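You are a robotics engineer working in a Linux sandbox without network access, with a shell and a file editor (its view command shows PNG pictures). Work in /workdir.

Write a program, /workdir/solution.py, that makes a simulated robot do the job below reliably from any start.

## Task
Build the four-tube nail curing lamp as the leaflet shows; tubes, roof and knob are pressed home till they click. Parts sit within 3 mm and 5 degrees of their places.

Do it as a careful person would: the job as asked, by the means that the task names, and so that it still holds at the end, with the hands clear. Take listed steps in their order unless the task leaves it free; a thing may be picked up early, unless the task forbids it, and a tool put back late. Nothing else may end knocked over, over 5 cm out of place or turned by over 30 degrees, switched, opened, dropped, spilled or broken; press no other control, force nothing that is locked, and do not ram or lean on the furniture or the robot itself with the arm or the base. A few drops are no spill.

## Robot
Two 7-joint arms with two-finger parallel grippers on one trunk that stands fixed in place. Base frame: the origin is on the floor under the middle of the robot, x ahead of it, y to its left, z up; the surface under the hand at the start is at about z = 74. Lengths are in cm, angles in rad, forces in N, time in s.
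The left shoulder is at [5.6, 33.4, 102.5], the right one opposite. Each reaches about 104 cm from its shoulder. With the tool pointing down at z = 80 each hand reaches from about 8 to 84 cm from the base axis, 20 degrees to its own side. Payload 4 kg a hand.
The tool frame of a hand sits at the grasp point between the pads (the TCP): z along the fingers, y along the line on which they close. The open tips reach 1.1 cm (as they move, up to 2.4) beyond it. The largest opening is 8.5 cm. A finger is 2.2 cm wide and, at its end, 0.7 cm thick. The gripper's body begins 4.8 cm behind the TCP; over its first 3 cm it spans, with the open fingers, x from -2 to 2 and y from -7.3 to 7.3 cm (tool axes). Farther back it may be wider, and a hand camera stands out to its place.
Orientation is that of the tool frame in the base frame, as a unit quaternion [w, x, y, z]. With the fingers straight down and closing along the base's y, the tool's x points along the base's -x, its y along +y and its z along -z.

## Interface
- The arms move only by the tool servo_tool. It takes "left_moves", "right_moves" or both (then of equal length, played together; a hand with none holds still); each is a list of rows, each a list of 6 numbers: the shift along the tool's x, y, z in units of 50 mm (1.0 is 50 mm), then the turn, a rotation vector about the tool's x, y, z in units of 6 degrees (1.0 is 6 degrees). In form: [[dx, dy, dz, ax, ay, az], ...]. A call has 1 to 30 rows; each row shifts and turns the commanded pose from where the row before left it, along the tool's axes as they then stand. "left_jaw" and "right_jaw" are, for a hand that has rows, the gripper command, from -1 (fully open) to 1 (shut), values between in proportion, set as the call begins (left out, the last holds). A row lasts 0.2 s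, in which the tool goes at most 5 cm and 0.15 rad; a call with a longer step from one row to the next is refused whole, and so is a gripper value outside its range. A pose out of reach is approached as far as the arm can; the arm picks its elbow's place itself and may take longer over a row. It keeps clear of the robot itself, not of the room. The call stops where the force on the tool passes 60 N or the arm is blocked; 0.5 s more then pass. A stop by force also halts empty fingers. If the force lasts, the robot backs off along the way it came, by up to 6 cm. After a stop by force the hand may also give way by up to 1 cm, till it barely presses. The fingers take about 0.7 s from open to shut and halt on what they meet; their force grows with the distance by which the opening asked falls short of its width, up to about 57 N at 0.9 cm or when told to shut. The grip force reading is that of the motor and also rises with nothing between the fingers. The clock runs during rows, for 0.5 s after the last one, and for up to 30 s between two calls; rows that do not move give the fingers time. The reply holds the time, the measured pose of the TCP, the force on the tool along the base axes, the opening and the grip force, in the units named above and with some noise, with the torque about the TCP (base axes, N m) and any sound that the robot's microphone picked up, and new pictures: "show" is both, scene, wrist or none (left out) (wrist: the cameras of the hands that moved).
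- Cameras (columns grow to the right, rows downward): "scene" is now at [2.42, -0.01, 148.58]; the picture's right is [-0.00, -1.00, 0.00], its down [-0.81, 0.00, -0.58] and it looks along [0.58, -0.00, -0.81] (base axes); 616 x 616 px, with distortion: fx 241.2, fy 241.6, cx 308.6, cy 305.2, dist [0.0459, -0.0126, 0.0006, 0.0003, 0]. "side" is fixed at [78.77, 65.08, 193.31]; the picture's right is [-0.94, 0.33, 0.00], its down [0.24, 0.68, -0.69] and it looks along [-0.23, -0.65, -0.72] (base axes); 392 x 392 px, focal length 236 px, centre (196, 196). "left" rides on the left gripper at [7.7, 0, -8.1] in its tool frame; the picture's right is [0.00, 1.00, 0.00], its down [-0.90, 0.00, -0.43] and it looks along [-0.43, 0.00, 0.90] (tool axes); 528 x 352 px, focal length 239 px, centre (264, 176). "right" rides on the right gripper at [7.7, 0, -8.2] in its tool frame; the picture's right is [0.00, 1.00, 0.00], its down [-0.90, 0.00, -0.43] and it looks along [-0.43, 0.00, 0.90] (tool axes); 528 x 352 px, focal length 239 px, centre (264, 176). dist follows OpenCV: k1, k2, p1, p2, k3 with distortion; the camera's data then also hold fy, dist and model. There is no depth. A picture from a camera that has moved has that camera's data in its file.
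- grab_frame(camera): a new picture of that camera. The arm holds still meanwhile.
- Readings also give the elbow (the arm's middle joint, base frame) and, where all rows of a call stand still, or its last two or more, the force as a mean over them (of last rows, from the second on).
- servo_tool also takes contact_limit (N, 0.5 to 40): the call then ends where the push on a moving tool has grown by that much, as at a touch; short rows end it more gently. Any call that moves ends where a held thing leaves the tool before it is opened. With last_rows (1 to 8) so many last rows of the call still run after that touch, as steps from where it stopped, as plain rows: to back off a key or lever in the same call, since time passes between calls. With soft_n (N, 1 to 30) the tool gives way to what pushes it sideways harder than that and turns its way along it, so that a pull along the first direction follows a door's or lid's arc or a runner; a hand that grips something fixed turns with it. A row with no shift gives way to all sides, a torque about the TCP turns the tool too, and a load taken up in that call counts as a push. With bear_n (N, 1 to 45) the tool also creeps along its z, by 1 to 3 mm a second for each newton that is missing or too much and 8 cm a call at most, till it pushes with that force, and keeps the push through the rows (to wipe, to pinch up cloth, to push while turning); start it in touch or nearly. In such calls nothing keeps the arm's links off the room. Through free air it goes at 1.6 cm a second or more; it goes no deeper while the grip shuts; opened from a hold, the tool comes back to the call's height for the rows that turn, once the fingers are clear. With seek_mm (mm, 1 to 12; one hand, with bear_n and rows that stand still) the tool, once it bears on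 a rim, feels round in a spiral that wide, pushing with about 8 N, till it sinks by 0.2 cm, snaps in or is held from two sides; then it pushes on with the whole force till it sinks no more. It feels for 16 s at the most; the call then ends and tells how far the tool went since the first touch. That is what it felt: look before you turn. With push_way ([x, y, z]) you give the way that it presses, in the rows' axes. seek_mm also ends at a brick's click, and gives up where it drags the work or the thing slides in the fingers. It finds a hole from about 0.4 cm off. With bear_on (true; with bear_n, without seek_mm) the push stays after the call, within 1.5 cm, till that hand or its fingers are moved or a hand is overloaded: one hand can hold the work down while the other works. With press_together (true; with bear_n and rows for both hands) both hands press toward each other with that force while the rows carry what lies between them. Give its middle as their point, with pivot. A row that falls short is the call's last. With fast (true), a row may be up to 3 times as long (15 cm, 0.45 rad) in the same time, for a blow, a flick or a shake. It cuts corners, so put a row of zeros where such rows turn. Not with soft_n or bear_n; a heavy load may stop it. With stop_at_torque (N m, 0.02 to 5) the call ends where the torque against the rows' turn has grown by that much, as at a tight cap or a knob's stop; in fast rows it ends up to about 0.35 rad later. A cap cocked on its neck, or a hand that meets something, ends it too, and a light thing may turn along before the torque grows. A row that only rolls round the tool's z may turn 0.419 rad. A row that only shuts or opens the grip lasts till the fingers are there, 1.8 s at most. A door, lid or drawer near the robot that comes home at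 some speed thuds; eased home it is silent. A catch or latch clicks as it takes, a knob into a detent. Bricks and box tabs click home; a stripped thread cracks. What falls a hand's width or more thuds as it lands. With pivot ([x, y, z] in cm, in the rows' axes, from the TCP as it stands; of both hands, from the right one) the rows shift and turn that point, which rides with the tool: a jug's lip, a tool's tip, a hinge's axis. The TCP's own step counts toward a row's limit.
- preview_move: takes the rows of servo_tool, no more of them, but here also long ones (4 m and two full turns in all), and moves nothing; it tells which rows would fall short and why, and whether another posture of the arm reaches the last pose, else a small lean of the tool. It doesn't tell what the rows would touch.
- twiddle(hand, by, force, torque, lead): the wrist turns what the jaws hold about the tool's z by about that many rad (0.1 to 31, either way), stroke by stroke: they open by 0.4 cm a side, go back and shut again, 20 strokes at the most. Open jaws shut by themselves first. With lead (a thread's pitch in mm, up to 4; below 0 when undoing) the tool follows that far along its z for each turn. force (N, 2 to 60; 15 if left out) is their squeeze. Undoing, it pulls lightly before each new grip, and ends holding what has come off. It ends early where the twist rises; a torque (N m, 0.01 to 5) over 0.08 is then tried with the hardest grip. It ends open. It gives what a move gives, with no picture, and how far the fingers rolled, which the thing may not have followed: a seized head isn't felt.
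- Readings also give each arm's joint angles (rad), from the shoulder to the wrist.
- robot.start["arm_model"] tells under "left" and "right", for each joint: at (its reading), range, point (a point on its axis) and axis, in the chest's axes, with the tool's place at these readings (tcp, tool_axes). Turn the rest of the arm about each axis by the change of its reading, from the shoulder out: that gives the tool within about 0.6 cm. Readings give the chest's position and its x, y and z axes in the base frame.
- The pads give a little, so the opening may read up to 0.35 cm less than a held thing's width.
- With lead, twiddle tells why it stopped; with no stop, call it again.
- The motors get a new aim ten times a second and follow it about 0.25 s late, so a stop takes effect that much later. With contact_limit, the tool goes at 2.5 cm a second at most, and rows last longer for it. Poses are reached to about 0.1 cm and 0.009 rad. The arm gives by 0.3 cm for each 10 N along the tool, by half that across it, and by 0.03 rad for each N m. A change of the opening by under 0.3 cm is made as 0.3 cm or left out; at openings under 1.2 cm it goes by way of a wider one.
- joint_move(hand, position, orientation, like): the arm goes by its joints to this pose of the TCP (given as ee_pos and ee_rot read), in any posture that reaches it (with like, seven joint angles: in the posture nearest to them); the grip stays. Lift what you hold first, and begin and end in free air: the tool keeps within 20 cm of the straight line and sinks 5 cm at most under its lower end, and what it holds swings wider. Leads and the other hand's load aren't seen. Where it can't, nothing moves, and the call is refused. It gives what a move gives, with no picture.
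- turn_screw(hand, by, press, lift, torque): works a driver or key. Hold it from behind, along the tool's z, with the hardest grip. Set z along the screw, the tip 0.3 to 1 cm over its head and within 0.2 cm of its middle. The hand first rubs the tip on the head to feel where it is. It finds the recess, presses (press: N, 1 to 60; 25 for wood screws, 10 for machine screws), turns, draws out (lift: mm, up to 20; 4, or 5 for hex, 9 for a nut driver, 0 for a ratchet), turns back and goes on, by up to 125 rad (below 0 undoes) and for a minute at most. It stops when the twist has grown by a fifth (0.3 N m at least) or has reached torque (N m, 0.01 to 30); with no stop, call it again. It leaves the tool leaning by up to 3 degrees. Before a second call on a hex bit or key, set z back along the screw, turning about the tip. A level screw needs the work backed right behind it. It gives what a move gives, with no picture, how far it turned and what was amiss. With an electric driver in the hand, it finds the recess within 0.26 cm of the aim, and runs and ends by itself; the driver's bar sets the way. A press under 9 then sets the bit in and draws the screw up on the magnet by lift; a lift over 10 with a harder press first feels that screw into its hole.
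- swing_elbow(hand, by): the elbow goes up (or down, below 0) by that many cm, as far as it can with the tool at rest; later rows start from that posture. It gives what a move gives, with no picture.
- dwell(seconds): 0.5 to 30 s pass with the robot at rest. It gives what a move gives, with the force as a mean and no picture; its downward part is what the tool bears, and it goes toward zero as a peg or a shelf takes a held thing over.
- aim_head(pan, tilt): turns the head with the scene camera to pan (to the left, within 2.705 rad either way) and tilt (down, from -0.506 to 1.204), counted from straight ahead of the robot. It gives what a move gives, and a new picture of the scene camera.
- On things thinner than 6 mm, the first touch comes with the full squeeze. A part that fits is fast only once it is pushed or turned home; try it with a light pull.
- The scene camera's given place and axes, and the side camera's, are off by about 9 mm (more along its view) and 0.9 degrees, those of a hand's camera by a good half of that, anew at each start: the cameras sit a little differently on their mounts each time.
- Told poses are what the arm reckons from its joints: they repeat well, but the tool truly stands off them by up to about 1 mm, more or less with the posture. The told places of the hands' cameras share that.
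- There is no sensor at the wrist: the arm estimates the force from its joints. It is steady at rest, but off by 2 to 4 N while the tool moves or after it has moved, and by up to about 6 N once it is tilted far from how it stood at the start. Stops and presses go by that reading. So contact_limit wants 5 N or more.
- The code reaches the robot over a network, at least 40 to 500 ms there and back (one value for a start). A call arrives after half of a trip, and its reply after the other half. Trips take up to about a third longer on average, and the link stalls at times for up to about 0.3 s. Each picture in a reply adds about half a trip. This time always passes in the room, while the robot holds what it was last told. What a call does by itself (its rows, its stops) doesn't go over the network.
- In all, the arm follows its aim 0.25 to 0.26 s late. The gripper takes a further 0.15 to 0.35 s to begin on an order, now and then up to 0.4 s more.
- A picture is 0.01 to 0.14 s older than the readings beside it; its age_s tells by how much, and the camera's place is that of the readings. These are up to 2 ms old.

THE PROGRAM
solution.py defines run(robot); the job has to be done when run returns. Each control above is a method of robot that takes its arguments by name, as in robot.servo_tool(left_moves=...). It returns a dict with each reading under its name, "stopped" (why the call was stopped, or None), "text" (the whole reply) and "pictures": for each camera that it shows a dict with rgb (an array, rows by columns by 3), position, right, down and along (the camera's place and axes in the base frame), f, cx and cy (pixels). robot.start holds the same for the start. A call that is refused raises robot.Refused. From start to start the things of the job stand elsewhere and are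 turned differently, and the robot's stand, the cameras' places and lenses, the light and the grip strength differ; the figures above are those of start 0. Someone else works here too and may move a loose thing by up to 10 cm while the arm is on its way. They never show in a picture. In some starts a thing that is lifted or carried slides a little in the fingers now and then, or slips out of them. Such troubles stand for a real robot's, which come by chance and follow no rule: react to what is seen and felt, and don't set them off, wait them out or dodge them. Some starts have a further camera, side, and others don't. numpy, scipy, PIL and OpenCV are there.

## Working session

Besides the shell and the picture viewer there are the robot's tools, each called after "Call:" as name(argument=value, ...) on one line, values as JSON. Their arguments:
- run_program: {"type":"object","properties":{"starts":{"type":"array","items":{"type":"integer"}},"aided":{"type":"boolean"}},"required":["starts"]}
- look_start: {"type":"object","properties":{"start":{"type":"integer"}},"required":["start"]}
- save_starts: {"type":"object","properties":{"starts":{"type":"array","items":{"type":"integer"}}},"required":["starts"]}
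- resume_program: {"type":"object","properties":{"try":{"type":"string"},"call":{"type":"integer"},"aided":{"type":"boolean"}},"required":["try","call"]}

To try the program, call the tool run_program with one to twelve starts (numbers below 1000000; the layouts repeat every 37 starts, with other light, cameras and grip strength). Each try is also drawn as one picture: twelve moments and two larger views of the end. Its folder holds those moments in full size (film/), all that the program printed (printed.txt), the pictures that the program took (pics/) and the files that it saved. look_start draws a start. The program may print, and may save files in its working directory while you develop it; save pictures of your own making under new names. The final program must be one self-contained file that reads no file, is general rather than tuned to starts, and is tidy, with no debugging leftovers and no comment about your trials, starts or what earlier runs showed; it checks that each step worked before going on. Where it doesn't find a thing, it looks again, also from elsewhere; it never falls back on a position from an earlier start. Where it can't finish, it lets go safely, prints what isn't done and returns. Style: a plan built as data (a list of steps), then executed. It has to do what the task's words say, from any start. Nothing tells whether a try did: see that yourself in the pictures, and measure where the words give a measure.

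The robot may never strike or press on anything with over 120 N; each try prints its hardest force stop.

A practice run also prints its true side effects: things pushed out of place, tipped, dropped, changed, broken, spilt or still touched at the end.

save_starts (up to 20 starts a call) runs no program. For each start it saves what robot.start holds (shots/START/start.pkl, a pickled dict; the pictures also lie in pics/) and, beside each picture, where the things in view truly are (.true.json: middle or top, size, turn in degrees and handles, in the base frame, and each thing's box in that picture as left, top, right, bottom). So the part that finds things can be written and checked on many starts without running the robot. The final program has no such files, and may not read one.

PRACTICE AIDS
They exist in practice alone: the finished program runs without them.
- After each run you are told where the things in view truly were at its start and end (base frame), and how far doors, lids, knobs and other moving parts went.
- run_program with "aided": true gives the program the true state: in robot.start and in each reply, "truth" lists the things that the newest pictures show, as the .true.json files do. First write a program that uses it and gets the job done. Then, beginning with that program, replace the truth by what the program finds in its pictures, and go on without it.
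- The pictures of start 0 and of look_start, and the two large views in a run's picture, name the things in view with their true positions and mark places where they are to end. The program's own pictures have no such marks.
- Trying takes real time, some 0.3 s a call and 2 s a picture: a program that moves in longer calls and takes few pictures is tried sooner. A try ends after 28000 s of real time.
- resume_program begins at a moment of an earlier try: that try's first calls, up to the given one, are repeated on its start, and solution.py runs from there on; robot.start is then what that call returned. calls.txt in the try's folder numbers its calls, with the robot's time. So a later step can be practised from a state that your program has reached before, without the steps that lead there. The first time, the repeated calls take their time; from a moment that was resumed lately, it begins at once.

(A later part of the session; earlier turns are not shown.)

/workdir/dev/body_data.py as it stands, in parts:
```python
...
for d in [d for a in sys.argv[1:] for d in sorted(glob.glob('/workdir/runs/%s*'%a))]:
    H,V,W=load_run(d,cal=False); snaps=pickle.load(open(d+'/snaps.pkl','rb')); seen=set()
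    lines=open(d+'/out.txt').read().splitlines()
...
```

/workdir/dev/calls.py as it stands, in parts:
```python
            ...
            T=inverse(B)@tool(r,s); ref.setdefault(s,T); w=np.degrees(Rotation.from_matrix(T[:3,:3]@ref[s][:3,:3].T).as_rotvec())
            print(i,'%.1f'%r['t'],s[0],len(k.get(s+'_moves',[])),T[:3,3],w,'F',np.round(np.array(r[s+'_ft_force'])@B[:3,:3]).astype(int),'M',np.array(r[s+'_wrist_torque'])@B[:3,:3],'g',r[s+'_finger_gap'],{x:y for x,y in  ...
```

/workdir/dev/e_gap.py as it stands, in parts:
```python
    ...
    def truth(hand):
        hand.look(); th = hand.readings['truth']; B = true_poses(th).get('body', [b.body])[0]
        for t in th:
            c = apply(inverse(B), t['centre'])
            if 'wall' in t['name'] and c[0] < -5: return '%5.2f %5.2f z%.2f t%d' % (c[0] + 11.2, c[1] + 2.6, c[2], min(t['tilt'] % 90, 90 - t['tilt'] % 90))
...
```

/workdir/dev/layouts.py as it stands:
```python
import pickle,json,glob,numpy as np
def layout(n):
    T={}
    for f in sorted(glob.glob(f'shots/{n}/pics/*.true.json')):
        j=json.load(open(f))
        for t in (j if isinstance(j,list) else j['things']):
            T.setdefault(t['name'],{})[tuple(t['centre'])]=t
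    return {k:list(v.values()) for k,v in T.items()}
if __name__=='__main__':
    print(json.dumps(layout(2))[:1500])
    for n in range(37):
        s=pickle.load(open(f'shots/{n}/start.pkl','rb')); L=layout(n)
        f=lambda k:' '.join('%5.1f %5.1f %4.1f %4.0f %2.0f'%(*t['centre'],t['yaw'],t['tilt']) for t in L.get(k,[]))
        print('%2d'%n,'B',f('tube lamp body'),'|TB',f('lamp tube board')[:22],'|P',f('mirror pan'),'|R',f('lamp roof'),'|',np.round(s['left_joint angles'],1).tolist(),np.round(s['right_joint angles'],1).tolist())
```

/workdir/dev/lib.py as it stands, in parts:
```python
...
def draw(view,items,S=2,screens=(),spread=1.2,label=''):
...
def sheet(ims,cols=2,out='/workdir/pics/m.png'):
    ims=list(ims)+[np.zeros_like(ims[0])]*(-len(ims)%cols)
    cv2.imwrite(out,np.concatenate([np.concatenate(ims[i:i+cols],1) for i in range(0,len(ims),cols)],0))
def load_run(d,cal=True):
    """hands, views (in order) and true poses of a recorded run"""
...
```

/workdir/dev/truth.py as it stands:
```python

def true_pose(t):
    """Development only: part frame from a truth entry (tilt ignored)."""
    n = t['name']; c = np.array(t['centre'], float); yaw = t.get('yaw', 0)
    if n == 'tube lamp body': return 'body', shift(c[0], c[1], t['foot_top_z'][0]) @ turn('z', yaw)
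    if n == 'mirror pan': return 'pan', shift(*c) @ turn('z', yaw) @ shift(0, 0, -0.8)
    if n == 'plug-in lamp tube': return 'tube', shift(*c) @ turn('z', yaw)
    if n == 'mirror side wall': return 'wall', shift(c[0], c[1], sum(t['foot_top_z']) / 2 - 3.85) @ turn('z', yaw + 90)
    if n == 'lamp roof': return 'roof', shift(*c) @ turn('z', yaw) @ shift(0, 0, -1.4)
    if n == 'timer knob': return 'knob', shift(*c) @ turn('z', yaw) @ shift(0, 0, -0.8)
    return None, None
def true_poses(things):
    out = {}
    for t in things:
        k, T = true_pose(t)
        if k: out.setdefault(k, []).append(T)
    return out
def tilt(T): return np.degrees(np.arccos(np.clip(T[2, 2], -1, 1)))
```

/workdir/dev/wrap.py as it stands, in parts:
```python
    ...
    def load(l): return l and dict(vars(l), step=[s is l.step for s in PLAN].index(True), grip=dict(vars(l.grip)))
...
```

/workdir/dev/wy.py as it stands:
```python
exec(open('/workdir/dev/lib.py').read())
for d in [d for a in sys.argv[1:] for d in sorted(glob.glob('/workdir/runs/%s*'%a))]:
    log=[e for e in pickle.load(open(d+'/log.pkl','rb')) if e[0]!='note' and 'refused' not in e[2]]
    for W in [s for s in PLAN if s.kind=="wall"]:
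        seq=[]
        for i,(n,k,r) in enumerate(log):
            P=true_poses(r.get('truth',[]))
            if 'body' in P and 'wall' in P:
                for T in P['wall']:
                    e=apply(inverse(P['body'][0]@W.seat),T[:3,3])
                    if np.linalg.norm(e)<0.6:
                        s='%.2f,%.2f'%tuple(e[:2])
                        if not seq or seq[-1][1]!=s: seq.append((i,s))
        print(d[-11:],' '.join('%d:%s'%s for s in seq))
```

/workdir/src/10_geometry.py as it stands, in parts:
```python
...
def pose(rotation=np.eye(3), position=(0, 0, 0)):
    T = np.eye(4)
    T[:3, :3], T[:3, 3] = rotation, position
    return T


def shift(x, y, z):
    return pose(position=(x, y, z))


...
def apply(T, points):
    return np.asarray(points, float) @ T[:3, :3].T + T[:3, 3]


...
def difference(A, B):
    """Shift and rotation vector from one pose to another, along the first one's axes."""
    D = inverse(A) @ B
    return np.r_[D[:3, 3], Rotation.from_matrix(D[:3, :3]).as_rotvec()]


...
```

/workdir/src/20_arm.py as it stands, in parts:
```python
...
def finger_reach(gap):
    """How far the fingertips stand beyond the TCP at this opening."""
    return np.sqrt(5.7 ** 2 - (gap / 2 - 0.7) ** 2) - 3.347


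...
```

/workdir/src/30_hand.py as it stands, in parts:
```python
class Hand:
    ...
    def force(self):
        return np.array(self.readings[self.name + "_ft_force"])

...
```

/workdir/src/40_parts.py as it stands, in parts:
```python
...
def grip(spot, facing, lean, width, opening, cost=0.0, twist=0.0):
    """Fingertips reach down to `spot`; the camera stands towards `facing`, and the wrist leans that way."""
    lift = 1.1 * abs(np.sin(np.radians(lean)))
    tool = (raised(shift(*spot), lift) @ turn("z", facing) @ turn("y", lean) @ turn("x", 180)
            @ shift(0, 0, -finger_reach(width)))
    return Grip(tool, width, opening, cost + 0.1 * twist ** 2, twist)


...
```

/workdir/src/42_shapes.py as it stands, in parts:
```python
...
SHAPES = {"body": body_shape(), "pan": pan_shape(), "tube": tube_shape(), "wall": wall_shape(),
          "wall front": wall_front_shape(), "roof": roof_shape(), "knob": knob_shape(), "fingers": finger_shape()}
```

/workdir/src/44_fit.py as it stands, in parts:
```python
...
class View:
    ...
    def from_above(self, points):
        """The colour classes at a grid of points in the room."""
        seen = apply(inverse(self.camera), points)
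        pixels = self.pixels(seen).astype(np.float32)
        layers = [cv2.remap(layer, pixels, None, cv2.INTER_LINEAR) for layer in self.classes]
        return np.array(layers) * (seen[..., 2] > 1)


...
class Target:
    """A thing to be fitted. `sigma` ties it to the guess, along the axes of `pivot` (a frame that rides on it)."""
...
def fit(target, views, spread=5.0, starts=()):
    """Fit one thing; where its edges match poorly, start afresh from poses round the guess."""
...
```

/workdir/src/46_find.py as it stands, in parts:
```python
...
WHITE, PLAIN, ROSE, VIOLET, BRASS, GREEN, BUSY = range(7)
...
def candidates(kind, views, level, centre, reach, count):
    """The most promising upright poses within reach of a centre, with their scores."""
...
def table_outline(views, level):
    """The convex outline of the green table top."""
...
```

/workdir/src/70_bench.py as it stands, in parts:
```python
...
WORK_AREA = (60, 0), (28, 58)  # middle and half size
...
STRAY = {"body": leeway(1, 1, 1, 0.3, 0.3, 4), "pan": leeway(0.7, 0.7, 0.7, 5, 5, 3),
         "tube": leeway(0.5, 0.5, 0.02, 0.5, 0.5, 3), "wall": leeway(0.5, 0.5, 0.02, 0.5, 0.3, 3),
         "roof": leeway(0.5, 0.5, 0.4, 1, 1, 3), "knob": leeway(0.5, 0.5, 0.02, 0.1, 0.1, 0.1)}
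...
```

```bash
cd /workdir; python dev/score.py 040 | grep -v "it sank" | grep -v "TROUBLE" | cut -c1-170; awk '$1>=288 && $1<=400' runs/040_start217/out.txt | cut -c1-170 | grep -v "shifted body\|relate body"
```

```text
040_start213 828s body moved 0.1/1 | p0.00 t0.05 t0.05 t0.05 t0.05 w0.10 w0.14 r0.00 k0.05 lean 0,0 | offers 4 pokes 3 clicks 20,28,20,28,36,28
040_start214 991s body moved 0.5/1 | p0.17 t0.07 t0.13 t0.12 t0.13 w0.06 w0.21 r0.06 k0.07 lean 0,0 | offers 4 pokes 3 clicks 20,28,28,28,20
      stop 64 stopped (right hand): the held thing left the tool; the commanded pose is now the measured one
      heard 64 thud
040_start215 894s body moved 0.9/2 | p0.04 t0.06 t0.09 t0.07 t0.08 w0.08 w0.01 r0.03 k0.03 lean 0,0 | offers 4 pokes 3 clicks 28,28,20,28,28
040_start216 1059s body moved 0.9/2 | p0.14 t0.06 t0.08 t0.07 t0.07 w0.09 w0.01 r0.03 k0.12 lean 0,0 | offers 4 pokes 3 clicks 20,20,28,28,28,28
      stop 330 stopped in row 4 (right hand): the held thing left the tool; the commanded pose is now the measured one
040_start217 1201s body moved 1.5/1 | p0.10 t0.03 t0.11 t0.03 t0.03 w22.46[ 22.46   0.10   0.00] w0.12 r0.06 k0.14 lean 0,0 | offers 4 pokes 8 clicks 20,28,20,20,36,20
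      heard 478 thud, thud
      heard 479 thud
040_start219 1099s body moved 0.4/1 | p0.03 t0.03 t0.11 t0.03 t0.03 w0.11 w0.12 r0.04 k0.07 lean 0,0 | offers 4 pokes 3 clicks 20,28,20,20,28,20
040_start221 1120s body moved 0.2/0 | p0.01 t0.08 t0.13 t0.10 t0.11 w0.02 w0.05 r0.01 k40.32[-12.05 -37.55  -8.40] lean 0,0 | offers 4 pokes 3 clicks 20,20,28,20,36
040_start222 811s body moved 1.1/2 | p0.12 t0.15 t0.06 t0.13 t0.12 w0.14 w0.02 r0.02 k0.07 lean 0,0 | offers 4 pokes 3 clicks 28,20,20,28,36
291 538.2   kept body sup 0.80 n1216 ERR [ 0.07 -0.03 -0.01] 0.3
291 538.2   kept wall sup 0.78 n269 ERR [-0.03  0.06  0.04] 0.2 tilt 0.2/0
291 538.2   slid wall sup 0.80 n271 [ 0.06 -0.00  0.04][ 0.03  0.12 -0.17] ERR [-0.02  0.08  0.02] 0.2 tilt 0.1/0
291 538.2   relate wall sup 0.81 n270 [-0.00 -0.01 -0.00][-0.06 -0.01  0.13] ERR [-0.02 -0.01  0.04] 0.2 tilt 0.3/0
295 546.0   kept wall sup 0.61 n238 ERR [-0.02 -0.08  0.05] 0.2 tilt 0.2/0
295 546.0   slid wall sup 0.68 n243 [ 0.08  0.00  0.10][-0.01  0.34 -0.12] ERR [-0.01  0.04 -0.03] 0.3 tilt 0.1/0
295 546.0   relate wall sup 0.66 n244 [ 0.01 -0.15  0.12][-0.27 -0.06 -0.01] ERR [-0.00 -0.11  0.09] 0.3 tilt 0.2/0
298 551.5 poke [ 0.00  0.00  0.00] [ 0.07  0.04  0.07] [ 0.71 -0.18  3.30]  False 
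299 552.6 stood [ 0.05  0.05  0.08] [ 1.37 -2.46  1.00] 
307 568.2   kept body sup 0.72 n1197 ERR [ 0.08 -0.12 -0.01] 0.3
307 568.2   relate wall sup 0.84 n289 [ 0.02 -0.16  0.00][ 0.06 -0.18  0.03] ERR [ 0.04 -0.05 -0.01] 0.7 tilt 0.2/0
307 568.2 inspect wall sup 0.84 n289 [ 0.04  0.03 -0.01][ 0.09 -0.17  0.31] ERR [ 0.04 -0.05 -0.01] 0.7 tilt 0.2/0
307 568.2 ===== check the walls 
312 586.3   kept body sup 0.77 n795 ERR [ 0.05 -0.11  0.01] 0.3
312 586.3 lean 0.0 0.97 
318 599.4   kept body sup 0.81 n737 ERR [ 0.07 -0.09  0.02] 0.3
318 599.4 lean 0.0 0.84 
319 602.9 ===== press on the roof 
323 614.0 recognise roof sup 0.85 n184 ERR [-0.08 -0.05  0.08] -0.2 tilt 1.1/0
325 616.6 recognise roof sup 0.95 n98 ERR [-0.07 -0.03  0.03] -0.4 tilt 0.4/0
325 616.6 part roof [ 70.34 -38.27  74.81] h92.8 t0.3 ERR [-0.07 -0.04  0.01] -0.2 tilt 0.3/0
336 641.1   kept body sup 0.66 n402 ERR [ 0.06 -0.12  0.01] 0.3
336 641.1   kept roof sup 0.64 n232 ERR [ 0.06  0.10 -0.01] -0.5 tilt 0.5/0
336 641.1   slid roof sup 0.66 n231 [ 0.02 -0.00  0.02][-0.06  0.32  0.06] ERR [ 0.04  0.10 -0.03] -0.5 tilt 0.6/0
336 641.1   relate roof sup 0.78 n232 [-0.01  0.00  0.01][ 0.08  0.07 -0.04] ERR [ 0.07  0.10 -0.00] -0.5 tilt 0.3/0
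340 646.0   kept roof sup 0.67 n232 ERR [ 0.06  0.02  0.03] -0.5 tilt 0.6/0
340 646.0   slid roof sup 0.70 n232 [-0.04 -0.00  0.09][-0.01  0.56 -0.03] ERR [ 0.09  0.03 -0.05] -0.5 tilt 0.9/0
340 646.0   relate roof sup 0.88 n232 [-0.00 -0.01  0.00][-0.06  0.02  0.03] ERR [ 0.07  0.02  0.04] -0.5 tilt 0.4/0
343 650.9 poke [ 0.00 -0.03  0.00] [ 0.08  0.01  0.43] [ 0.86 -2.07  3.70] STOP the force on the tool cha False 
346 654.4 poke [ 0.30 -0.03  0.00] [ 0.01 -0.00  0.44] [ 2.04 -1.34  6.30]  False 
349 658.3 poke [-0.30 -0.03  0.00] [-0.22  0.04  0.41] [ 0.00 -0.10  5.60]  False 
353 663.2 poke [ 0.00 -0.20  0.00] [-0.08 -0.12  0.07] [ 0.50 -3.29  4.80]  False 
354 665.2 press 20 [-0.23  0.06  0.06] [-3.00 -2.80 20.00] [-1.50 -0.10 -2.00] False 
355 667.1 press 28 [-0.33  0.09 -0.11] [-2.20 -0.60 26.90] [-0.90  0.60 -1.10] False 
356 669.1 press 36 [-0.53  0.12 -0.11] [-4.70 -0.50 35.50] [-0.90  0.40 -1.00] False 
357 671.1 press 45 [-0.60  0.11 -0.09] [-5.40 -0.80 42.70] [-0.80  0.40 -1.20] False 
359 675.2 press 53 [-0.68  0.11 -0.12] [-5.80 -0.90 49.60] [-0.90  0.60 -1.20] False 
362 679.7 pull True [-0.07  0.00 -0.01][ 0.08 -0.08  0.16] [-2.20 -1.20  2.00] 
364 682.7 TROUBLE it did not click 
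375 711.9   kept body sup 0.61 n408 ERR [ 0.06 -0.08 -0.00] 0.5
375 711.9   kept roof sup 0.61 n232 ERR [ 0.09  0.06 -0.03] 0.3 tilt 0.1/0
375 711.9   slid roof sup 0.63 n232 [-0.05  0.00  0.07][-0.05  0.23  0.05] ERR [ 0.14  0.06 -0.10] 0.3 tilt 0.2/0
375 711.9   relate roof sup 0.80 n232 [ 0.00  0.00  0.01][ 0.05 -0.15 -0.03] ERR [ 0.10  0.06 -0.02] 0.3 tilt 0.2/0
379 716.7   kept roof sup 0.66 n232 ERR [ 0.01  0.08  0.06] 0.3 tilt 0.0/0
379 716.7   slid roof sup 0.69 n232 [-0.08 -0.00  0.08][ 0.01  0.58 -0.00] ERR [ 0.08  0.08 -0.01] 0.3 tilt 0.4/0
379 716.7   relate roof sup 0.90 n232 [ 0.00  0.00  0.00][ 0.03 -0.06  0.01] ERR [ 0.02  0.08  0.07] 0.4 tilt 0.3/0
381 720.0 poke [ 0.00 -0.03  0.00] [-0.08  0.01  0.61] [ 0.14 -1.30  2.60]  False 
385 724.7 poke [ 0.30 -0.03  0.00] [ 0.30  0.03  0.09] [ 0.13 -1.10  3.60]  False 
386 726.7 press 20 [ 0.21  0.13  0.08] [-4.10 -1.50 18.50] [-1.80 -1.50 -0.10] False 
387 728.7 press 28 [ 0.16  0.15  0.07] [-5.30 -2.20 26.70] [-1.90 -1.50 -0.10] False 
388 730.6 press 36 [ 0.04  0.03 -0.05] [-7.30 -2.20 34.50] [-1.90 -1.50 -0.20] True 
393 737.9 ===== press on the timer knob 
400 754.7 recognise knob sup 0.74 n45 ERR [ 0.06  0.01  0.04] 90.0 tilt 0.0/0
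```

```bash
cd /workdir && awk '$1>=350' runs/040_start221/out.txt | cut -c1-130 | head -24; python - <<'EOF'
import pickle
log=[e for e in pickle.load(open('/workdir/runs/040_start221/log.pkl','rb')) if e[0]!='note' and 'refused' not in e[2]]
last=None
for i,(n,k,r) in enumerate(log):
    for t in r.get('truth',[]):
        if t['name']=='timer knob':
            s=(t['centre'],t['tilt'])
            if s!=last: print(i,s)
            last=s
EOF
```

```text
354 767.1 ===== press on the timer knob 
358 775.3 recognise knob sup 0.62 n47 ERR [ 0.06 -0.03 -0.01] 85.0 tilt 0.0/0
360 778.0 recognise knob sup 0.26 n46 ERR [11.32  2.92 -0.01] 87.0 tilt 0.0/0
360 778.0 TROUBLE it is not where it was seen 
373 825.0 recognise knob sup 0.40 n47 ERR [ 60.40 -25.10  -0.02] 87.0 tilt 0.0/0
373 825.0 TROUBLE it is not where it was seen 
386 856.4 recognise knob sup 0.81 n47 ERR [ 0.02  0.01 -0.02] 87.0 tilt 0.0/0
388 858.8 recognise knob sup 0.79 n47 ERR [ 0.06  0.02 -0.02] 87.0 tilt 0.0/0
388 858.8 part knob [ 63.12  25.36  74.78] h-0.0 t0.0 ERR [ 0.05  0.02 -0.02] 87.0 tilt 0.0/0
389 861.1 TROUBLE the left hand did not get there (stopped in row 4 (left hand): the force on the tool changed by as much as was a
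402 902.0 recognise knob sup 0.79 n47 ERR [ 0.05  0.01 -0.02] 87.0 tilt 0.0/0
404 904.6 recognise knob sup 0.82 n47 ERR [ 0.05  0.05 -0.02] 87.0 tilt 0.0/0
404 904.6 part knob [ 63.14  25.35  74.78] h-0.0 t0.0 ERR [ 0.05  0.04 -0.02] 87.0 tilt 0.0/0
405 906.9 TROUBLE the left hand did not get there (stopped in row 4 (left hand): the force on the tool changed by as much as was a
418 948.0 recognise knob sup 0.45 n47 ERR [-8.59 -3.42 -0.02] 87.0 tilt 0.0/0
418 948.0 TROUBLE it is not where it was seen 
431 987.7 recognise knob sup 0.42 n46 
431 987.7 TROUBLE it is not where it was seen 
444 1027.5 recognise knob sup 0.38 n47 
444 1027.5 TROUBLE it is not where it was seen 
458 1067.7 recognise knob sup 0.48 n46 ERR [-8.15 -1.82 -0.02] 87.0 tilt 0.0/0
458 1067.7 TROUBLE it is not where it was seen 
471 1106.9 recognise knob sup 0.79 n47 ERR [ 0.05 -0.00 -0.02] 87.0 tilt 0.0/0
473 1109.5 recognise knob sup 0.79 n47 ERR [ 0.05  0.03 -0.02] 87.0 tilt 0.0/0
0 ([63.9, 16.9, 75.6], 0)
359 ([63.3, 23.0, 75.6], 0)
360 ([63.1, 25.4, 75.6], 0)
```

```bash
cd /workdir && cat > /tmp/v.py <<'EOF'
exec(open('/workdir/dev/lib.py').read())
H,V,W=load_run('/workdir/runs/040_start221')
print([v.call for v in V if v.call>356])
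ims=[draw(v,[('knob',v.truth['knob'][0])] if 'knob' in v.truth else [],S=1,label=str(v.call)) for v in V if v.call in (358,360,386,388,404,473)]
sheet(ims,2)
EOF
python /tmp/v.py; grep -B1 "lean\|TROUBLE\|inspect wall" runs/040_start219/out.txt | grep -v "shifted\|^--\|relate" | cut -c1-140; python dev/wy.py 040_start219; grep poke runs/039_start211/out.txt; cat runs/0[34]*/out.txt | grep -c "===== press on the timer"
```

```text
[358, 360, 362, 364, 367, 369, 373, 376, 378, 380, 382, 386, 388, 391, 393, 396, 398, 402, 404, 407, 409, 412, 414, 418, 420, 422, 425, 427, 431, 433, 435, 438, 440, 444, 448, 450, 452, 454, 458, 460, 462, 465, 467, 471, 473]
276 551.0 inspect wall sup 0.70 n251 [-0.08  0.00 -0.03][-0.41  0.69 -0.12] ERR [ 0.00 -0.17 -0.04] -0.4 tilt 0.8/0
308 617.5 inspect wall sup 0.80 n325 [-0.17 -0.04  0.06][-0.00  1.48  0.03] ERR [-0.14 -0.14  0.02] -0.3 tilt 1.5/0
313 636.2 lean 0.5 0.96 
319 649.0 lean -4.5 0.95 
325 665.7 TROUBLE a wall had tipped 
330 675.0 inspect wall sup 0.65 n311 [ 0.56 -0.06 -0.01][-0.26  0.79  0.00] ERR [ 0.32 -0.20 -0.10] -0.4 tilt 0.8/6
335 697.5 inspect wall sup 0.65 n374 [ 0.01 -0.06  0.11][-0.04 -4.88 -0.03] ERR [ 0.23 -0.03  0.07] -0.5 tilt 4.9/6
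340 708.7 lean -5.5 0.74 
346 725.4 TROUBLE a wall had tipped 
351 738.4 inspect wall sup 0.67 n280 [ 0.40  0.08  0.10][ 0.89  1.97  0.15] ERR [ 0.18 -0.02  0.02] -0.4 tilt 2.2/6
356 758.7 inspect wall sup 0.67 n375 [-0.03 -0.05  0.12][-0.16 -4.54  0.05] ERR [ 0.22 -0.02  0.07] -0.5 tilt 4.5/6
361 769.9 lean -5.5 0.8 
367 786.6 TROUBLE a wall had tipped 
380 821.0 inspect wall sup 0.70 n355 [ 0.65  0.10  0.03][ 0.06 -0.02  0.20] ERR [ 0.44 -0.05 -0.04] -0.2 tilt 0.1/6
385 840.4 inspect wall sup 0.74 n374 [ 0.02 -0.07  0.12][ 0.11 -0.03  0.11] ERR [-0.04 -0.08  0.08] -0.3 tilt 0.1/0
390 851.7 lean 1.0 0.9 
396 865.5 lean 6.0 0.72 
402 882.5 TROUBLE a wall had tipped 
407 897.5 inspect wall sup 0.70 n414 [-0.13 -0.11  0.16][-0.16  0.49 -0.25] ERR [-0.06 -0.21  0.07] -0.7 tilt 0.5/0
412 917.9 inspect wall sup 0.75 n376 [ 0.00 -0.10  0.11][-0.29  0.11  0.01] ERR [-0.03 -0.09  0.06] -0.5 tilt 0.3/0
417 929.2 lean 0.5 0.92 
423 942.9 lean -1.0 0.82 
490 1076.1 lean 0.5 0.82 
496 1089.8 lean -1.0 0.76 
40_start219 267:0.04,0.00 268:0.04,0.10 298:-0.26,0.10 322:0.14,0.11 323:0.04,0.10 324:0.34,0.11 399:0.14,0.11 400:-0.06,0.10 401:0.04,0.10
40_start219 299:0.05,-0.10 322:-0.25,-0.11 343:-0.05,-0.11 344:0.05,-0.10 345:-0.25,-0.11 364:-0.05,-0.11 365:0.05,-0.10
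259 507.9 poke [ 0.00  0.00  0.00] [-0.00  0.02  0.05] [-1.38 -1.61  0.70] STOP the force on the tool cha False 
291 568.4 poke [ 0.00  0.00  0.00] [ 0.02 -0.01  0.01] [-1.79 -1.22  2.50]  False 
355 719.0 poke [ 0.00 -0.03  0.00] [-0.13  0.03  0.60] [ 1.02 -1.39  2.20]  False 
358 722.8 poke [ 0.30 -0.03  0.00] [ 0.22  0.03  0.56] [ 0.70  0.41  4.90]  False 
361 726.9 poke [-0.30 -0.03  0.00] [-0.23  0.00  0.49] [ 0.42 -2.10  5.30]  False 
365 731.9 poke [ 0.00 -0.20  0.00] [-0.02 -0.13  0.13] [ 0.51 -1.09  3.20]  False 
25
```

View /workdir/pics/m.png

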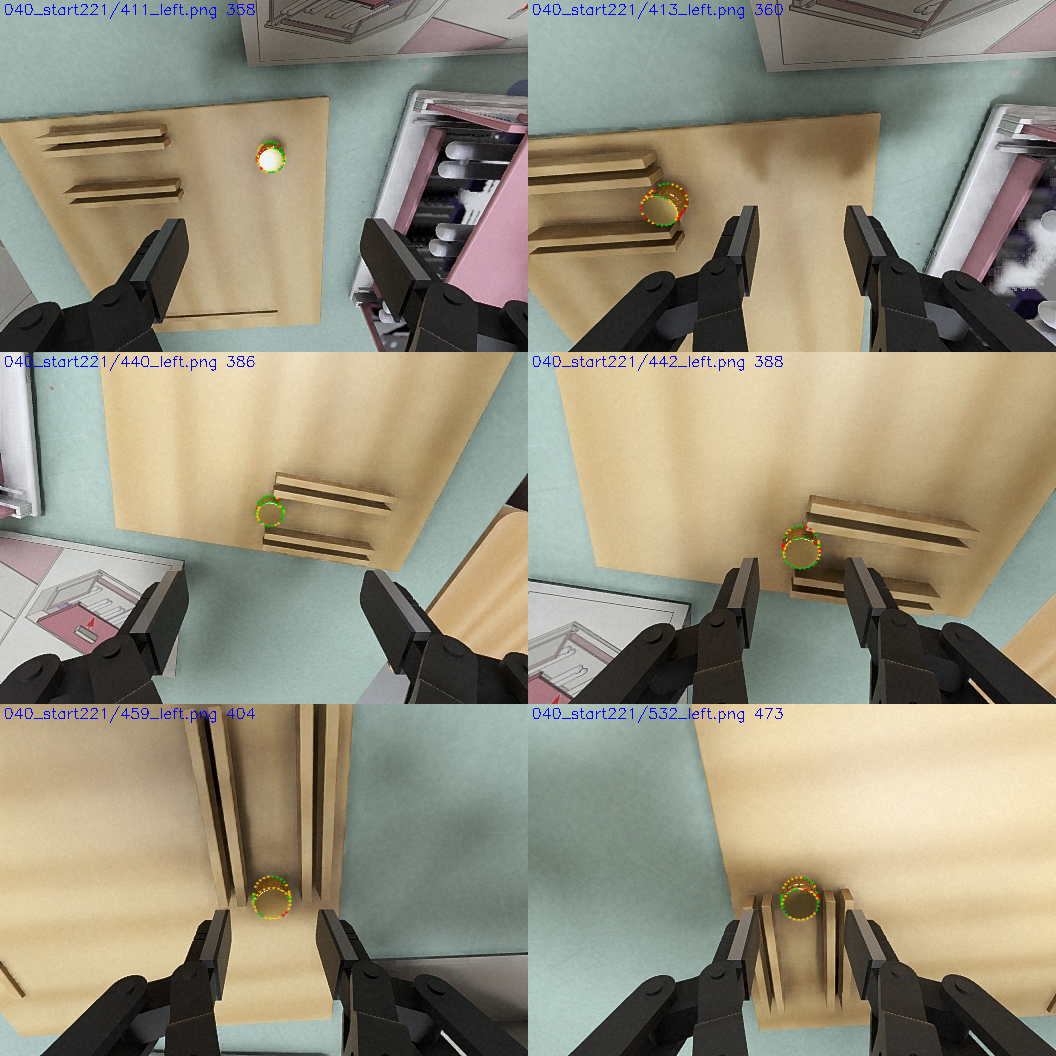

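```bash
cd /workdir && cat > /tmp/p.py <<'EOF'
exec(open('/workdir/dev/lib.py').read())
import re
for d in sorted(glob.glob('/workdir/runs/0[234]*_start*')):
    if not os.path.exists(d+'/snaps.pkl') or not os.path.exists(d+'/out.txt'): continue
    L=open(d+'/out.txt').read().splitlines(); on=False; P=[]
    for l in L:
        if '=====' in l: on='press on the roof' in l
        if on and ' poke' in l: P.append(l)
    if not P: continue
    log=[e for e in pickle.load(open(d+'/log.pkl','rb')) if e[0]!='note' and 'refused' not in e[2]]; S=pickle.load(open(d+'/snaps.pkl','rb'))
    if len(log)<int(P[0].split()[0]): continue
    for l in P:
        i=int(l.split()[0]); st,_,hs=S[i]; B=st['body']; k=[j for j,h in enumerate(hs) if h[4]][0]; s=('right','left')[k]; r=log[i][2]
        T=pose(Rotation.from_quat(np.roll(r[s+'_ee_rot'],-1)).as_matrix(),r[s+'_ee_pos'])@hs[k][4]['held']
        e=difference(B@shift(0,-2.1,8),T)
        print(d[-12:],i,l[l.index('poke')+5:][:19],e[:3],np.degrees(e[3:]),np.array(r[s+'_wrist_torque'])@B[:3,:3],(np.array(r[s+'_ft_force'])@B[:3,:3])[2].round(1))
EOF
python /tmp/p.py; cat dev/e_gap.py
```

```text
/024_start14 374 [ 0.00 -0.03  0.00] [-0.02 -0.02  0.14] [ 0.10 -0.06  0.05] [ 0.12  0.11 -0.02] 3.4
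/024_start25 358 [ 0.00 -0.03  0.00] [ 0.02 -0.06 -0.04] [-0.03 -0.03  0.01] [-0.22 -0.02  0.02] 3.2
/024_start25 381 [ 0.00 -0.03  0.00] [ 0.04 -0.08 -0.03] [-0.04 -0.11  0.22] [-0.40  0.13  0.03] 1.9
/024_start25 404 [ 0.00 -0.03  0.00] [ 0.04 -0.11 -0.01] [-0.13 -0.03  0.02] [-0.02 -0.27  0.23] 2.1
s/024_start4 325 [ 0.00 -0.03  0.00] [-0.01 -0.01  0.11] [ 0.12  0.13  0.20] [-0.25 -0.27 -0.02] 2.2
/027_start40 349 [ 0.00 -0.03  0.00] [-0.01 -0.02  0.07] [-0.05 -0.15 -0.10] [-0.09  0.06  0.30] 2.9
/027_start49 316 [ 0.00 -0.03  0.00] [-0.02  0.02  0.10] [ 0.21  0.02  0.21] [ 0.30 -0.46 -0.13] 3.9
/027_start60 308 [ 0.00 -0.03  0.00] [-0.02  0.03  0.11] [ 0.01 -0.09 -0.06] [-0.16  0.22  0.24] 3.7
/027_start61 320 [ 0.00 -0.03  0.00] [-0.06 -0.01  0.06] [ 0.10 -0.01 -0.12] [-0.26 -0.08  0.12] 2.4
/027_start70 313 [ 0.00 -0.03  0.00] [ 0.03  0.03  0.08] [ 0.14  0.00 -0.10] [ 0.20 -0.06 -0.02] 1.5
/028_start44 333 [ 0.00 -0.03  0.00] [-0.01 -0.05  0.11] [-0.08  0.04 -0.02] [-0.35  0.22  0.04] 2.6
/028_start56 334 [ 0.00 -0.03  0.00] [-0.04 -0.07  0.12] [ 0.09 -0.23 -0.04] [-0.04  0.07  0.21] 2.5
/028_start57 327 [ 0.00 -0.03  0.00] [ 0.01 -0.02  0.11] [-0.18  0.03 -0.13] [ 0.03 -0.07  0.20] 2.3
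/028_start62 415 [ 0.00 -0.03  0.00] [ 0.00 -0.03  0.11] [-0.14 -0.08 -0.06] [ 0.18 -0.22  0.15] 0.7
/028_start64 330 [ 0.00 -0.03  0.00] [ 0.00 -0.02  0.10] [-0.03 -0.22  0.12] [-0.10 -0.27 -0.12] 3.2
/028_start72 327 [ 0.00 -0.03  0.00] [-0.01  0.05  0.11] [ 0.09 -0.12 -0.13] [ 0.24  0.04  0.15] 3.5
/034_start41 392 [ 0.00 -0.03  0.00] [ 0.02  0.04  0.12] [ 0.10 -0.18  0.17] [ 0.25 -0.07 -0.10] 4.2
/034_start51 406 [ 0.00 -0.03  0.00] [-0.01 -0.07  0.14] [ 0.08 -0.17  0.07] [-0.14  0.22  0.24] 4.4
/034_start86 406 [ 0.00 -0.03  0.00] [-0.05 -0.01  0.15] [ 0.14 -0.10 -0.08] [-0.34 -0.01  0.18] 0.7
/034_start99 504 [ 0.00 -0.03  0.00] [ 0.01 -0.03  0.09] [-0.19 -0.05  0.05] [-0.08 -0.02 -0.06] 2.9
036_start186 354 [ 0.00 -0.03  0.00] [-0.11  0.04  0.07] [ 0.24 -0.07  0.15] [-0.08 -0.02  0.04] 3.4
038_start194 346 [ 0.00 -0.03  0.00] [-0.03 -0.01  0.16] [ 0.15 -0.07  0.27] [ 0.08 -0.07  0.03] 0.0
038_start195 340 [ 0.00 -0.03  0.00] [-0.04  0.05  0.09] [ 0.11 -0.00 -0.18] [-0.21 -0.24  0.13] 4.1
038_start196 341 [ 0.00 -0.03  0.00] [ 0.00 -0.02  0.12] [ 0.06 -0.22  0.15] [-0.34 -0.32 -0.04] 5.0
038_start198 343 [ 0.00 -0.03  0.00] [-0.03  0.00  0.12] [ 0.16 -0.09  0.18] [-0.01 -0.09  0.04] 1.9
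038_start200 342 [ 0.00 -0.03  0.00] [-0.01  0.00  0.16] [-0.09 -0.17 -0.13] [ 0.01 -0.05  0.02] -0.2
038_start201 379 [ 0.00 -0.03  0.00] [-0.02 -0.01  0.14] [ 0.04 -0.16 -0.17] [ 0.04 -0.29  0.06] 4.4
039_start198 344 [ 0.00 -0.03  0.00] [-0.03  0.04  0.11] [ 0.11 -0.04  0.08] [ 0.05 -0.10 -0.01] -0.6
039_start202 342 [ 0.00 -0.03  0.00] [-0.02  0.01  0.16] [ 0.04 -0.05  0.16] [ 0.01 -0.22 -0.08] 0.7
039_start203 340 [ 0.00 -0.03  0.00] [ 0.01  0.04  0.10] [ 0.17  0.03 -0.20] [-0.15 -0.28 -0.03] 3.3
039_start206 361 [ 0.00 -0.03  0.00] [-0.03 -0.00  0.13] [ 0.11 -0.09  0.02] [-0.29  0.08  0.09] 4.7
039_start207 371 [ 0.00 -0.03  0.00] [ 0.02 -0.01  0.07] [ 0.08 -0.40 -0.01] [ 0.20 -0.07  0.05] 1.3
039_start211 355 [ 0.00 -0.03  0.00] [-0.13  0.03  0.60] [ 0.21  0.57  0.09] [ 0.22  0.40  0.26] 2.2
039_start211 358 [ 0.30 -0.03  0.00] [ 0.22  0.03  0.56] [ 0.13  0.81 -0.07] [-0.11  0.56  0.10] 4.9
039_start211 361 [-0.30 -0.03  0.00] [-0.23  0.00  0.49] [ 0.14 -1.30 -0.07] [ 0.14 -0.68  0.14] 5.3
039_start211 365 [ 0.00 -0.20  0.00] [-0.02 -0.13  0.13] [ 0.21  0.08 -0.07] [ 0.15 -0.16  0.21] 3.2
040_start213 346 [ 0.00 -0.03  0.00] [-0.03 -0.07  0.16] [ 0.06  0.30  0.12] [-0.03 -0.49  0.00] 3.7
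040_start214 400 [ 0.00 -0.03  0.00] [-0.03  0.06  0.09] [ 0.14  0.19  0.22] [ 0.11  0.14  0.09] 2.0
040_start215 344 [ 0.00 -0.03  0.00] [ 0.01  0.01  0.09] [ 0.18  0.11  0.09] [-0.24  0.07  0.03] 4.4
040_start216 379 [ 0.00 -0.03  0.00] [ 0.03 -0.04  0.09] [-0.02  0.19  0.13] [-0.19 -0.19  0.12] 4.8
040_start217 343 [ 0.00 -0.03  0.00] [ 0.08  0.01  0.43] [ 0.20 -0.94  0.12] [ 0.17 -0.12  0.01] 3.7
040_start217 346 [ 0.30 -0.03  0.00] [ 0.01 -0.00  0.44] [ 0.24  1.58  0.12] [ 0.12  1.13 -0.04] 6.3
040_start217 349 [-0.30 -0.03  0.00] [-0.22  0.04  0.41] [ 0.20 -1.10 -0.04] [-0.06 -0.65  0.13] 5.6
040_start217 353 [ 0.00 -0.20  0.00] [-0.08 -0.12  0.07] [ 0.09  0.44  0.12] [ 0.17  0.13  0.13] 4.8
040_start217 381 [ 0.00 -0.03  0.00] [-0.08  0.01  0.61] [ 0.17  0.39 -0.02] [ 0.23  0.53  0.12] 2.6
040_start217 385 [ 0.30 -0.03  0.00] [ 0.30  0.03  0.09] [ 0.17 -0.10 -0.10] [ 0.21  0.19 -0.02] 3.6
040_start219 447 [ 0.00 -0.03  0.00] [-0.03  0.06  0.07] [ 0.24  0.07  0.05] [ 0.12  0.09  0.05] 0.9
040_start221 346 [ 0.00 -0.03  0.00] [-0.01 -0.05  0.16] [ 0.02  0.13  0.15] [ 0.14  0.18  0.06] 2.7
040_start222 345 [ 0.00 -0.03  0.00] [-0.00 -0.02  0.11] [-0.23 -0.08  0.11] [-0.05  0.09  0.06] 0.5

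def experiment(robot):
    global WALL_PLAY
    b = restore(robot, '036_start186', 308); b.tick_off(0)
    def truth(hand):
        hand.look(); th = hand.readings['truth']; B = true_poses(th).get('body', [b.body])[0]
        for t in th:
            c = apply(inverse(B), t['centre'])
            if 'wall' in t['name'] and c[0] < -5: return '%5.2f %5.2f z%.2f t%d' % (c[0] + 11.2, c[1] + 2.6, c[2], min(t['tilt'] % 90, 90 - t['tilt'] % 90))
    wall = b.body @ shift(-0.02, 0.1, 0) @ LEFT_WALL.seat
    hand, path = reach_in(b, [(0, righting_path(wall, -90, 0))], gap=3)
    X = b.body[:3, 0]; n = 0
    for rep in range(2):
        for play in (0.6, 0.72, 0.84, 1.0):
            for off in (-0.17, 0, 0.17):
                for mode in ('grip', 'tip'):
                    WALL_PLAY = play; n += 1
                    down = moved(path[2], off * X + (7.8 * b.body[:3, 1] if mode == 'grip' else 0))
                    hand.glide(raised(down, 3.5), gap=3, rest=1); hand.glide(down, stride=0.8)
                    if mode == 'grip':
                        hand.move(moved(down, -0.6 * off * X)); hand.rest(1, gap=0); hand.ease()
                    else:
                        way = (-1) ** (n // 2 + rep); hand.move(moved(down, X * (way * 1.8 - off)), stride=0.3); hand.move(down, stride=0.6, rest=2)
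                    creep_off(hand); g = hand.gap
                    hand.move_by(6 * UP, stride=2); hand.rest(1, gap=FULL_GAP)
                    trace('RES', play, off, mode, g, truth(hand))
```

```bash
cd /workdir && cat > /tmp/k.py <<'EOF'
exec(open('/workdir/dev/lib.py').read())
H,V,W=load_run('/workdir/runs/040_start221'); by={v.call:v for v in V}
K=by[386].truth['knob'][0]; B=[v.truth['body'][0] for v in V if 'body' in v.truth][-1]
for calls in ((362,364,367,369),(376,378,380,382),(407,409,412,414),(420,422,425,427),(433,435,438,440),(448,450,452,454)):
    views=[by[c] for c in calls]; out=[]
    for score,g in candidates('knob',views,74.8,*WORK_AREA,14):
        r=fit(Target(SHAPES['knob'],g,STRAY['knob'],[(B,SHAPES['body'].boxes)]),views,3.5)
        out.append('%s%.2f*%.2f/%d'%('>>' if np.linalg.norm((r.pose-K)[:2,3])<0.5 else '',score,r.support,r.count))
    print(*out)
    for v in views: v.__dict__.pop('classes',None)
ims=[draw(by[c],[],S=1,label=str(c)) for c in (367,369,412,414)]
sheet(ims,2)
EOF
timeout 500 python /tmp/k.py
```

```text
0.61*0.48/95 0.55*0.42/96 0.54*0.35/94 0.52*0.55/96 0.52*0.35/94 0.51*0.48/96 0.51*0.54/73 0.50*0.36/95 0.50*0.57/94 >>0.49*0.80/95 0.49*0.49/61 0.48*0.56/96 0.46*0.40/95 0.45*0.41/96
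0.80*0.30/48 0.74*0.51/95 0.73*0.50/47 0.68*0.57/96 0.65*0.47/47 0.64*0.42/47 0.60*0.53/94 0.57*0.56/95 >>0.55*0.80/94 0.52*0.52/94 0.52*0.51/95 0.49*0.51/95 0.43*0.37/47 0.42*0.40/95
0.58*0.58/95 0.56*0.52/96 0.54*0.36/94 0.53*0.47/94 0.52*0.50/96 0.51*0.45/96 0.50*0.58/94 0.49*0.48/80 0.48*0.40/95 0.48*0.40/59 0.47*0.47/61 0.47*0.47/95 0.47*0.55/96 >>0.45*0.81/99
0.80*0.48/47 0.77*0.42/47 0.75*0.44/95 0.68*0.54/47 0.67*0.55/96 0.60*0.50/94 0.60*0.52/95 0.58*0.50/46 0.56*0.42/94 >>0.55*0.81/94 0.55*0.53/94 0.51*0.43/95 0.44*0.33/41 0.42*0.35/47
0.76*0.43/47 0.75*0.47/47 0.65*0.51/47 0.58*0.64/48 0.58*0.65/47 0.58*0.53/94 0.56*0.47/94 0.53*0.57/95 0.52*0.36/47 0.49*0.47/96 >>0.48*0.77/94 0.47*0.52/93 0.47*0.60/94 0.44*0.48/95
0.59*0.56/95 0.58*0.56/96 0.57*0.50/96 0.53*0.36/94 0.52*0.45/94 0.52*0.58/94 0.51*0.58/96 0.51*0.33/95 0.51*0.49/62 0.50*0.42/96 0.48*0.47/79 0.46*0.43/95 >>0.46*0.82/95 0.45*0.43/71
```

View /workdir/pics/m.png

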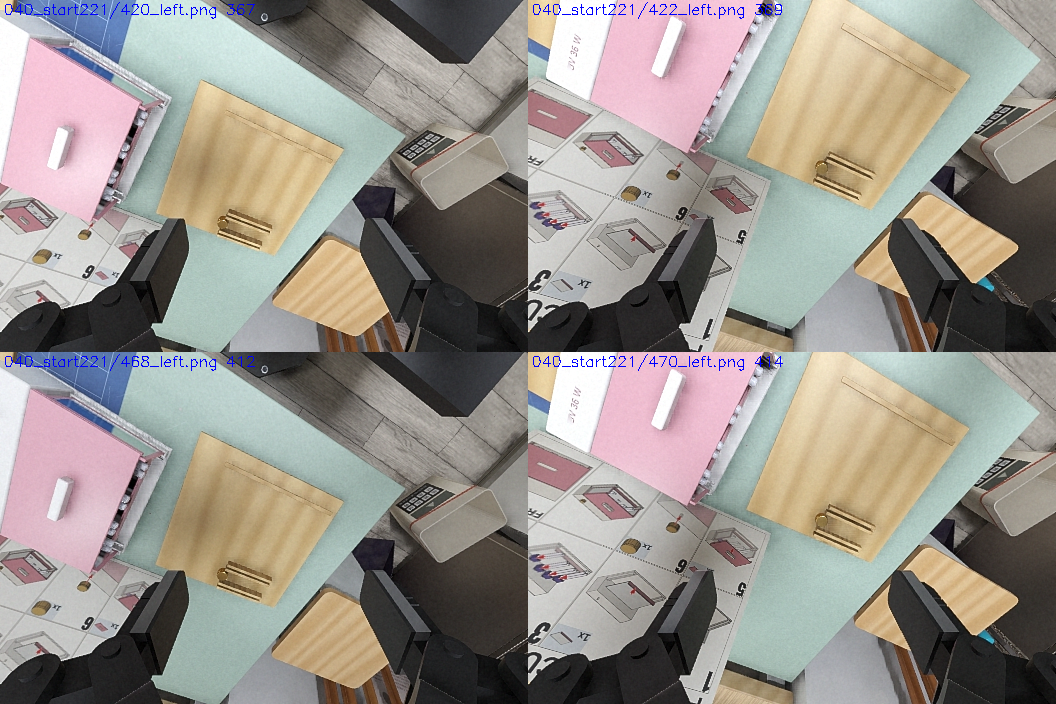

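```bash
cd /workdir && cat > /tmp/k2.py <<'EOF'
exec(open('/workdir/dev/lib.py').read())
def clutter(T, grip, views):
    x, y = np.meshgrid(np.linspace(-1.3, 1.3, 14), np.outer((-1, 1), grip.opening / 2 + np.linspace(0.1, 0.8, 5)))
    tips = apply(T, np.dstack([x, y, 0 * x + finger_reach(grip.width) - 1.2]))
    total = sum(view.from_above(tips) for view in views)
    return total[BUSY].sum() / max(total[-1].sum(), 1)
H,V,W=load_run('/workdir/runs/040_start221'); by={v.call:v for v in V}
K=by[386].truth['knob'][0]; K=shift(*K[:3,3])
for calls in ((386,388),(402,404),(471,473)):
    for lean in (0,20):
        print(calls,lean,np.array([clutter(K@g.tool,g,[by[c] for c in calls]) for g in [grip((0,0,.25),f,lean,2.2,3.4) for f in range(0,180,15)]]))
del V,by
R=[]
for d in sorted(glob.glob('/workdir/runs/0[34]*_start*'))[-26:]:
    if not os.path.exists(d+'/log.pkl'): continue
    H,V,W=load_run(d,cal=False); views=V[:4]
    if not any('knob' in v.truth for v in views) or views[0].call>12: continue
    K=[v.truth['knob'][0] for v in views if 'knob' in v.truth][0]; B=W['body'][0]; del V
    table=table_outline(views,74); C=[]
    for score,g in candidates('knob',views,74.8,*WORK_AREA,24):
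        r=fit(Target(SHAPES['knob'],g,STRAY['knob'],[(B,SHAPES['body'].boxes)]),views,3.5)
        if cv2.pointPolygonTest(table,tuple(r.pose[:2,3]),True)>-2: C.append((score,r.support,np.linalg.norm((r.pose-K)[:2,3])<0.9))
    C=np.array(C); t=C[C[:,2]>0]; f=C[C[:,2]==0]
    print(d[-12:],t[:1,:2],*[(p,round((t[:,0]*t[:,1]**p).max()/(f[:,0]*f[:,1]**p).max(),2)) for p in (1,2,3)] if len(t) else '', round(f[:,1].max(),2),flush=True)
EOF
timeout 560 python /tmp/k2.py 2>&1 | sed 's/np.float64//g'
```

```text
(386, 388) 0 [ 0.20  0.19  0.19  0.21  0.36  0.50  0.49  0.56  0.54  0.39  0.30  0.27]
(386, 388) 20 [ 0.27  0.23  0.14  0.17  0.33  0.55  0.63  0.70  0.61  0.46  0.29  0.23]
(402, 404) 0 [ 0.24  0.28  0.33  0.42  0.45  0.41  0.40  0.39  0.34  0.28  0.22  0.21]
(402, 404) 20 [ 0.25  0.22  0.28  0.36  0.47  0.46  0.45  0.46  0.37  0.25  0.19  0.22]
(471, 473) 0 [ 0.23  0.31  0.36  0.48  0.60  0.63  0.67  0.69  0.59  0.42  0.27  0.20]
(471, 473) 20 [ 0.27  0.29  0.34  0.47  0.65  0.71  0.79  0.78  0.66  0.48  0.31  0.22]
036_start186 [[ 0.94  0.84]] (1, (2.19)) (2, (5.61)) (3, (9.77)) 0.51
038_start194 [[ 0.71  0.80]] (1, (1.99)) (2, (2.67)) (3, (3.58)) 0.62
038_start195 [[ 0.82  0.83]] (1, (3.36)) (2, (5.06)) (3, (7.48)) 0.56
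038_start196 [[ 1.00  0.91]] (1, (1.66)) (2, (3.38)) (3, (6.88)) 0.57
038_start198 [[ 0.74  0.86]] (1, (3.15)) (2, (5.67)) (3, (10.19)) 0.48
038_start200 [[ 0.59  0.77]] (1, (1.6)) (2, (2.01)) (3, (2.19)) 0.7
038_start201 [[ 0.93  0.91]] (1, (2.61)) (2, (4.93)) (3, (9.31)) 0.57
039_start198 [[ 0.74  0.86]] (1, (2.73)) (2, (3.58)) (3, (4.69)) 0.66
039_start202 [[ 0.74  0.80]] (1, (2.25)) (2, (3.79)) (3, (6.38)) 0.48
039_start203 [[ 0.95  0.87]] (1, (2.26)) (2, (3.66)) (3, (5.92)) 0.54
039_start206 [[ 0.55  0.84]] (1, (1.37)) (2, (2.59)) (3, (4.08)) 0.54
039_start207 [[ 0.80  0.81]] (1, (2.79)) (2, (3.86)) (3, (5.34)) 0.59
039_start211 [[ 0.70  0.80]] (1, (1.92)) (2, (3.19)) (3, (4.31)) 0.59
040_start213 [[ 0.92  0.86]] (1, (2.31)) (2, (5.35)) (3, (9.1)) 0.54
040_start214 [[ 0.79  0.85]] (1, (2.43)) (2, (3.84)) (3, (6.09)) 0.54
040_start215 [[ 0.84  0.81]] (1, (2.83)) (2, (3.68)) (3, (4.79)) 0.62
040_start216 [[ 0.95  0.87]] (1, (2.56)) (2, (3.59)) (3, (5.02)) 0.62
040_start217 [[ 0.81  0.84]] (1, (2.74)) (2, (3.91)) (3, (5.58)) 0.59
040_start219 [[ 0.62  0.86]] (1, (1.56)) (2, (2.57)) (3, (3.63)) 0.61
040_start221 [[ 0.99  0.72]] (1, (1.93)) (2, (2.1)) (3, (2.27)) 0.66
040_start222 [[ 0.97  0.80]] (1, (1.5)) (2, (2.48)) (3, (4.08)) 0.53
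```

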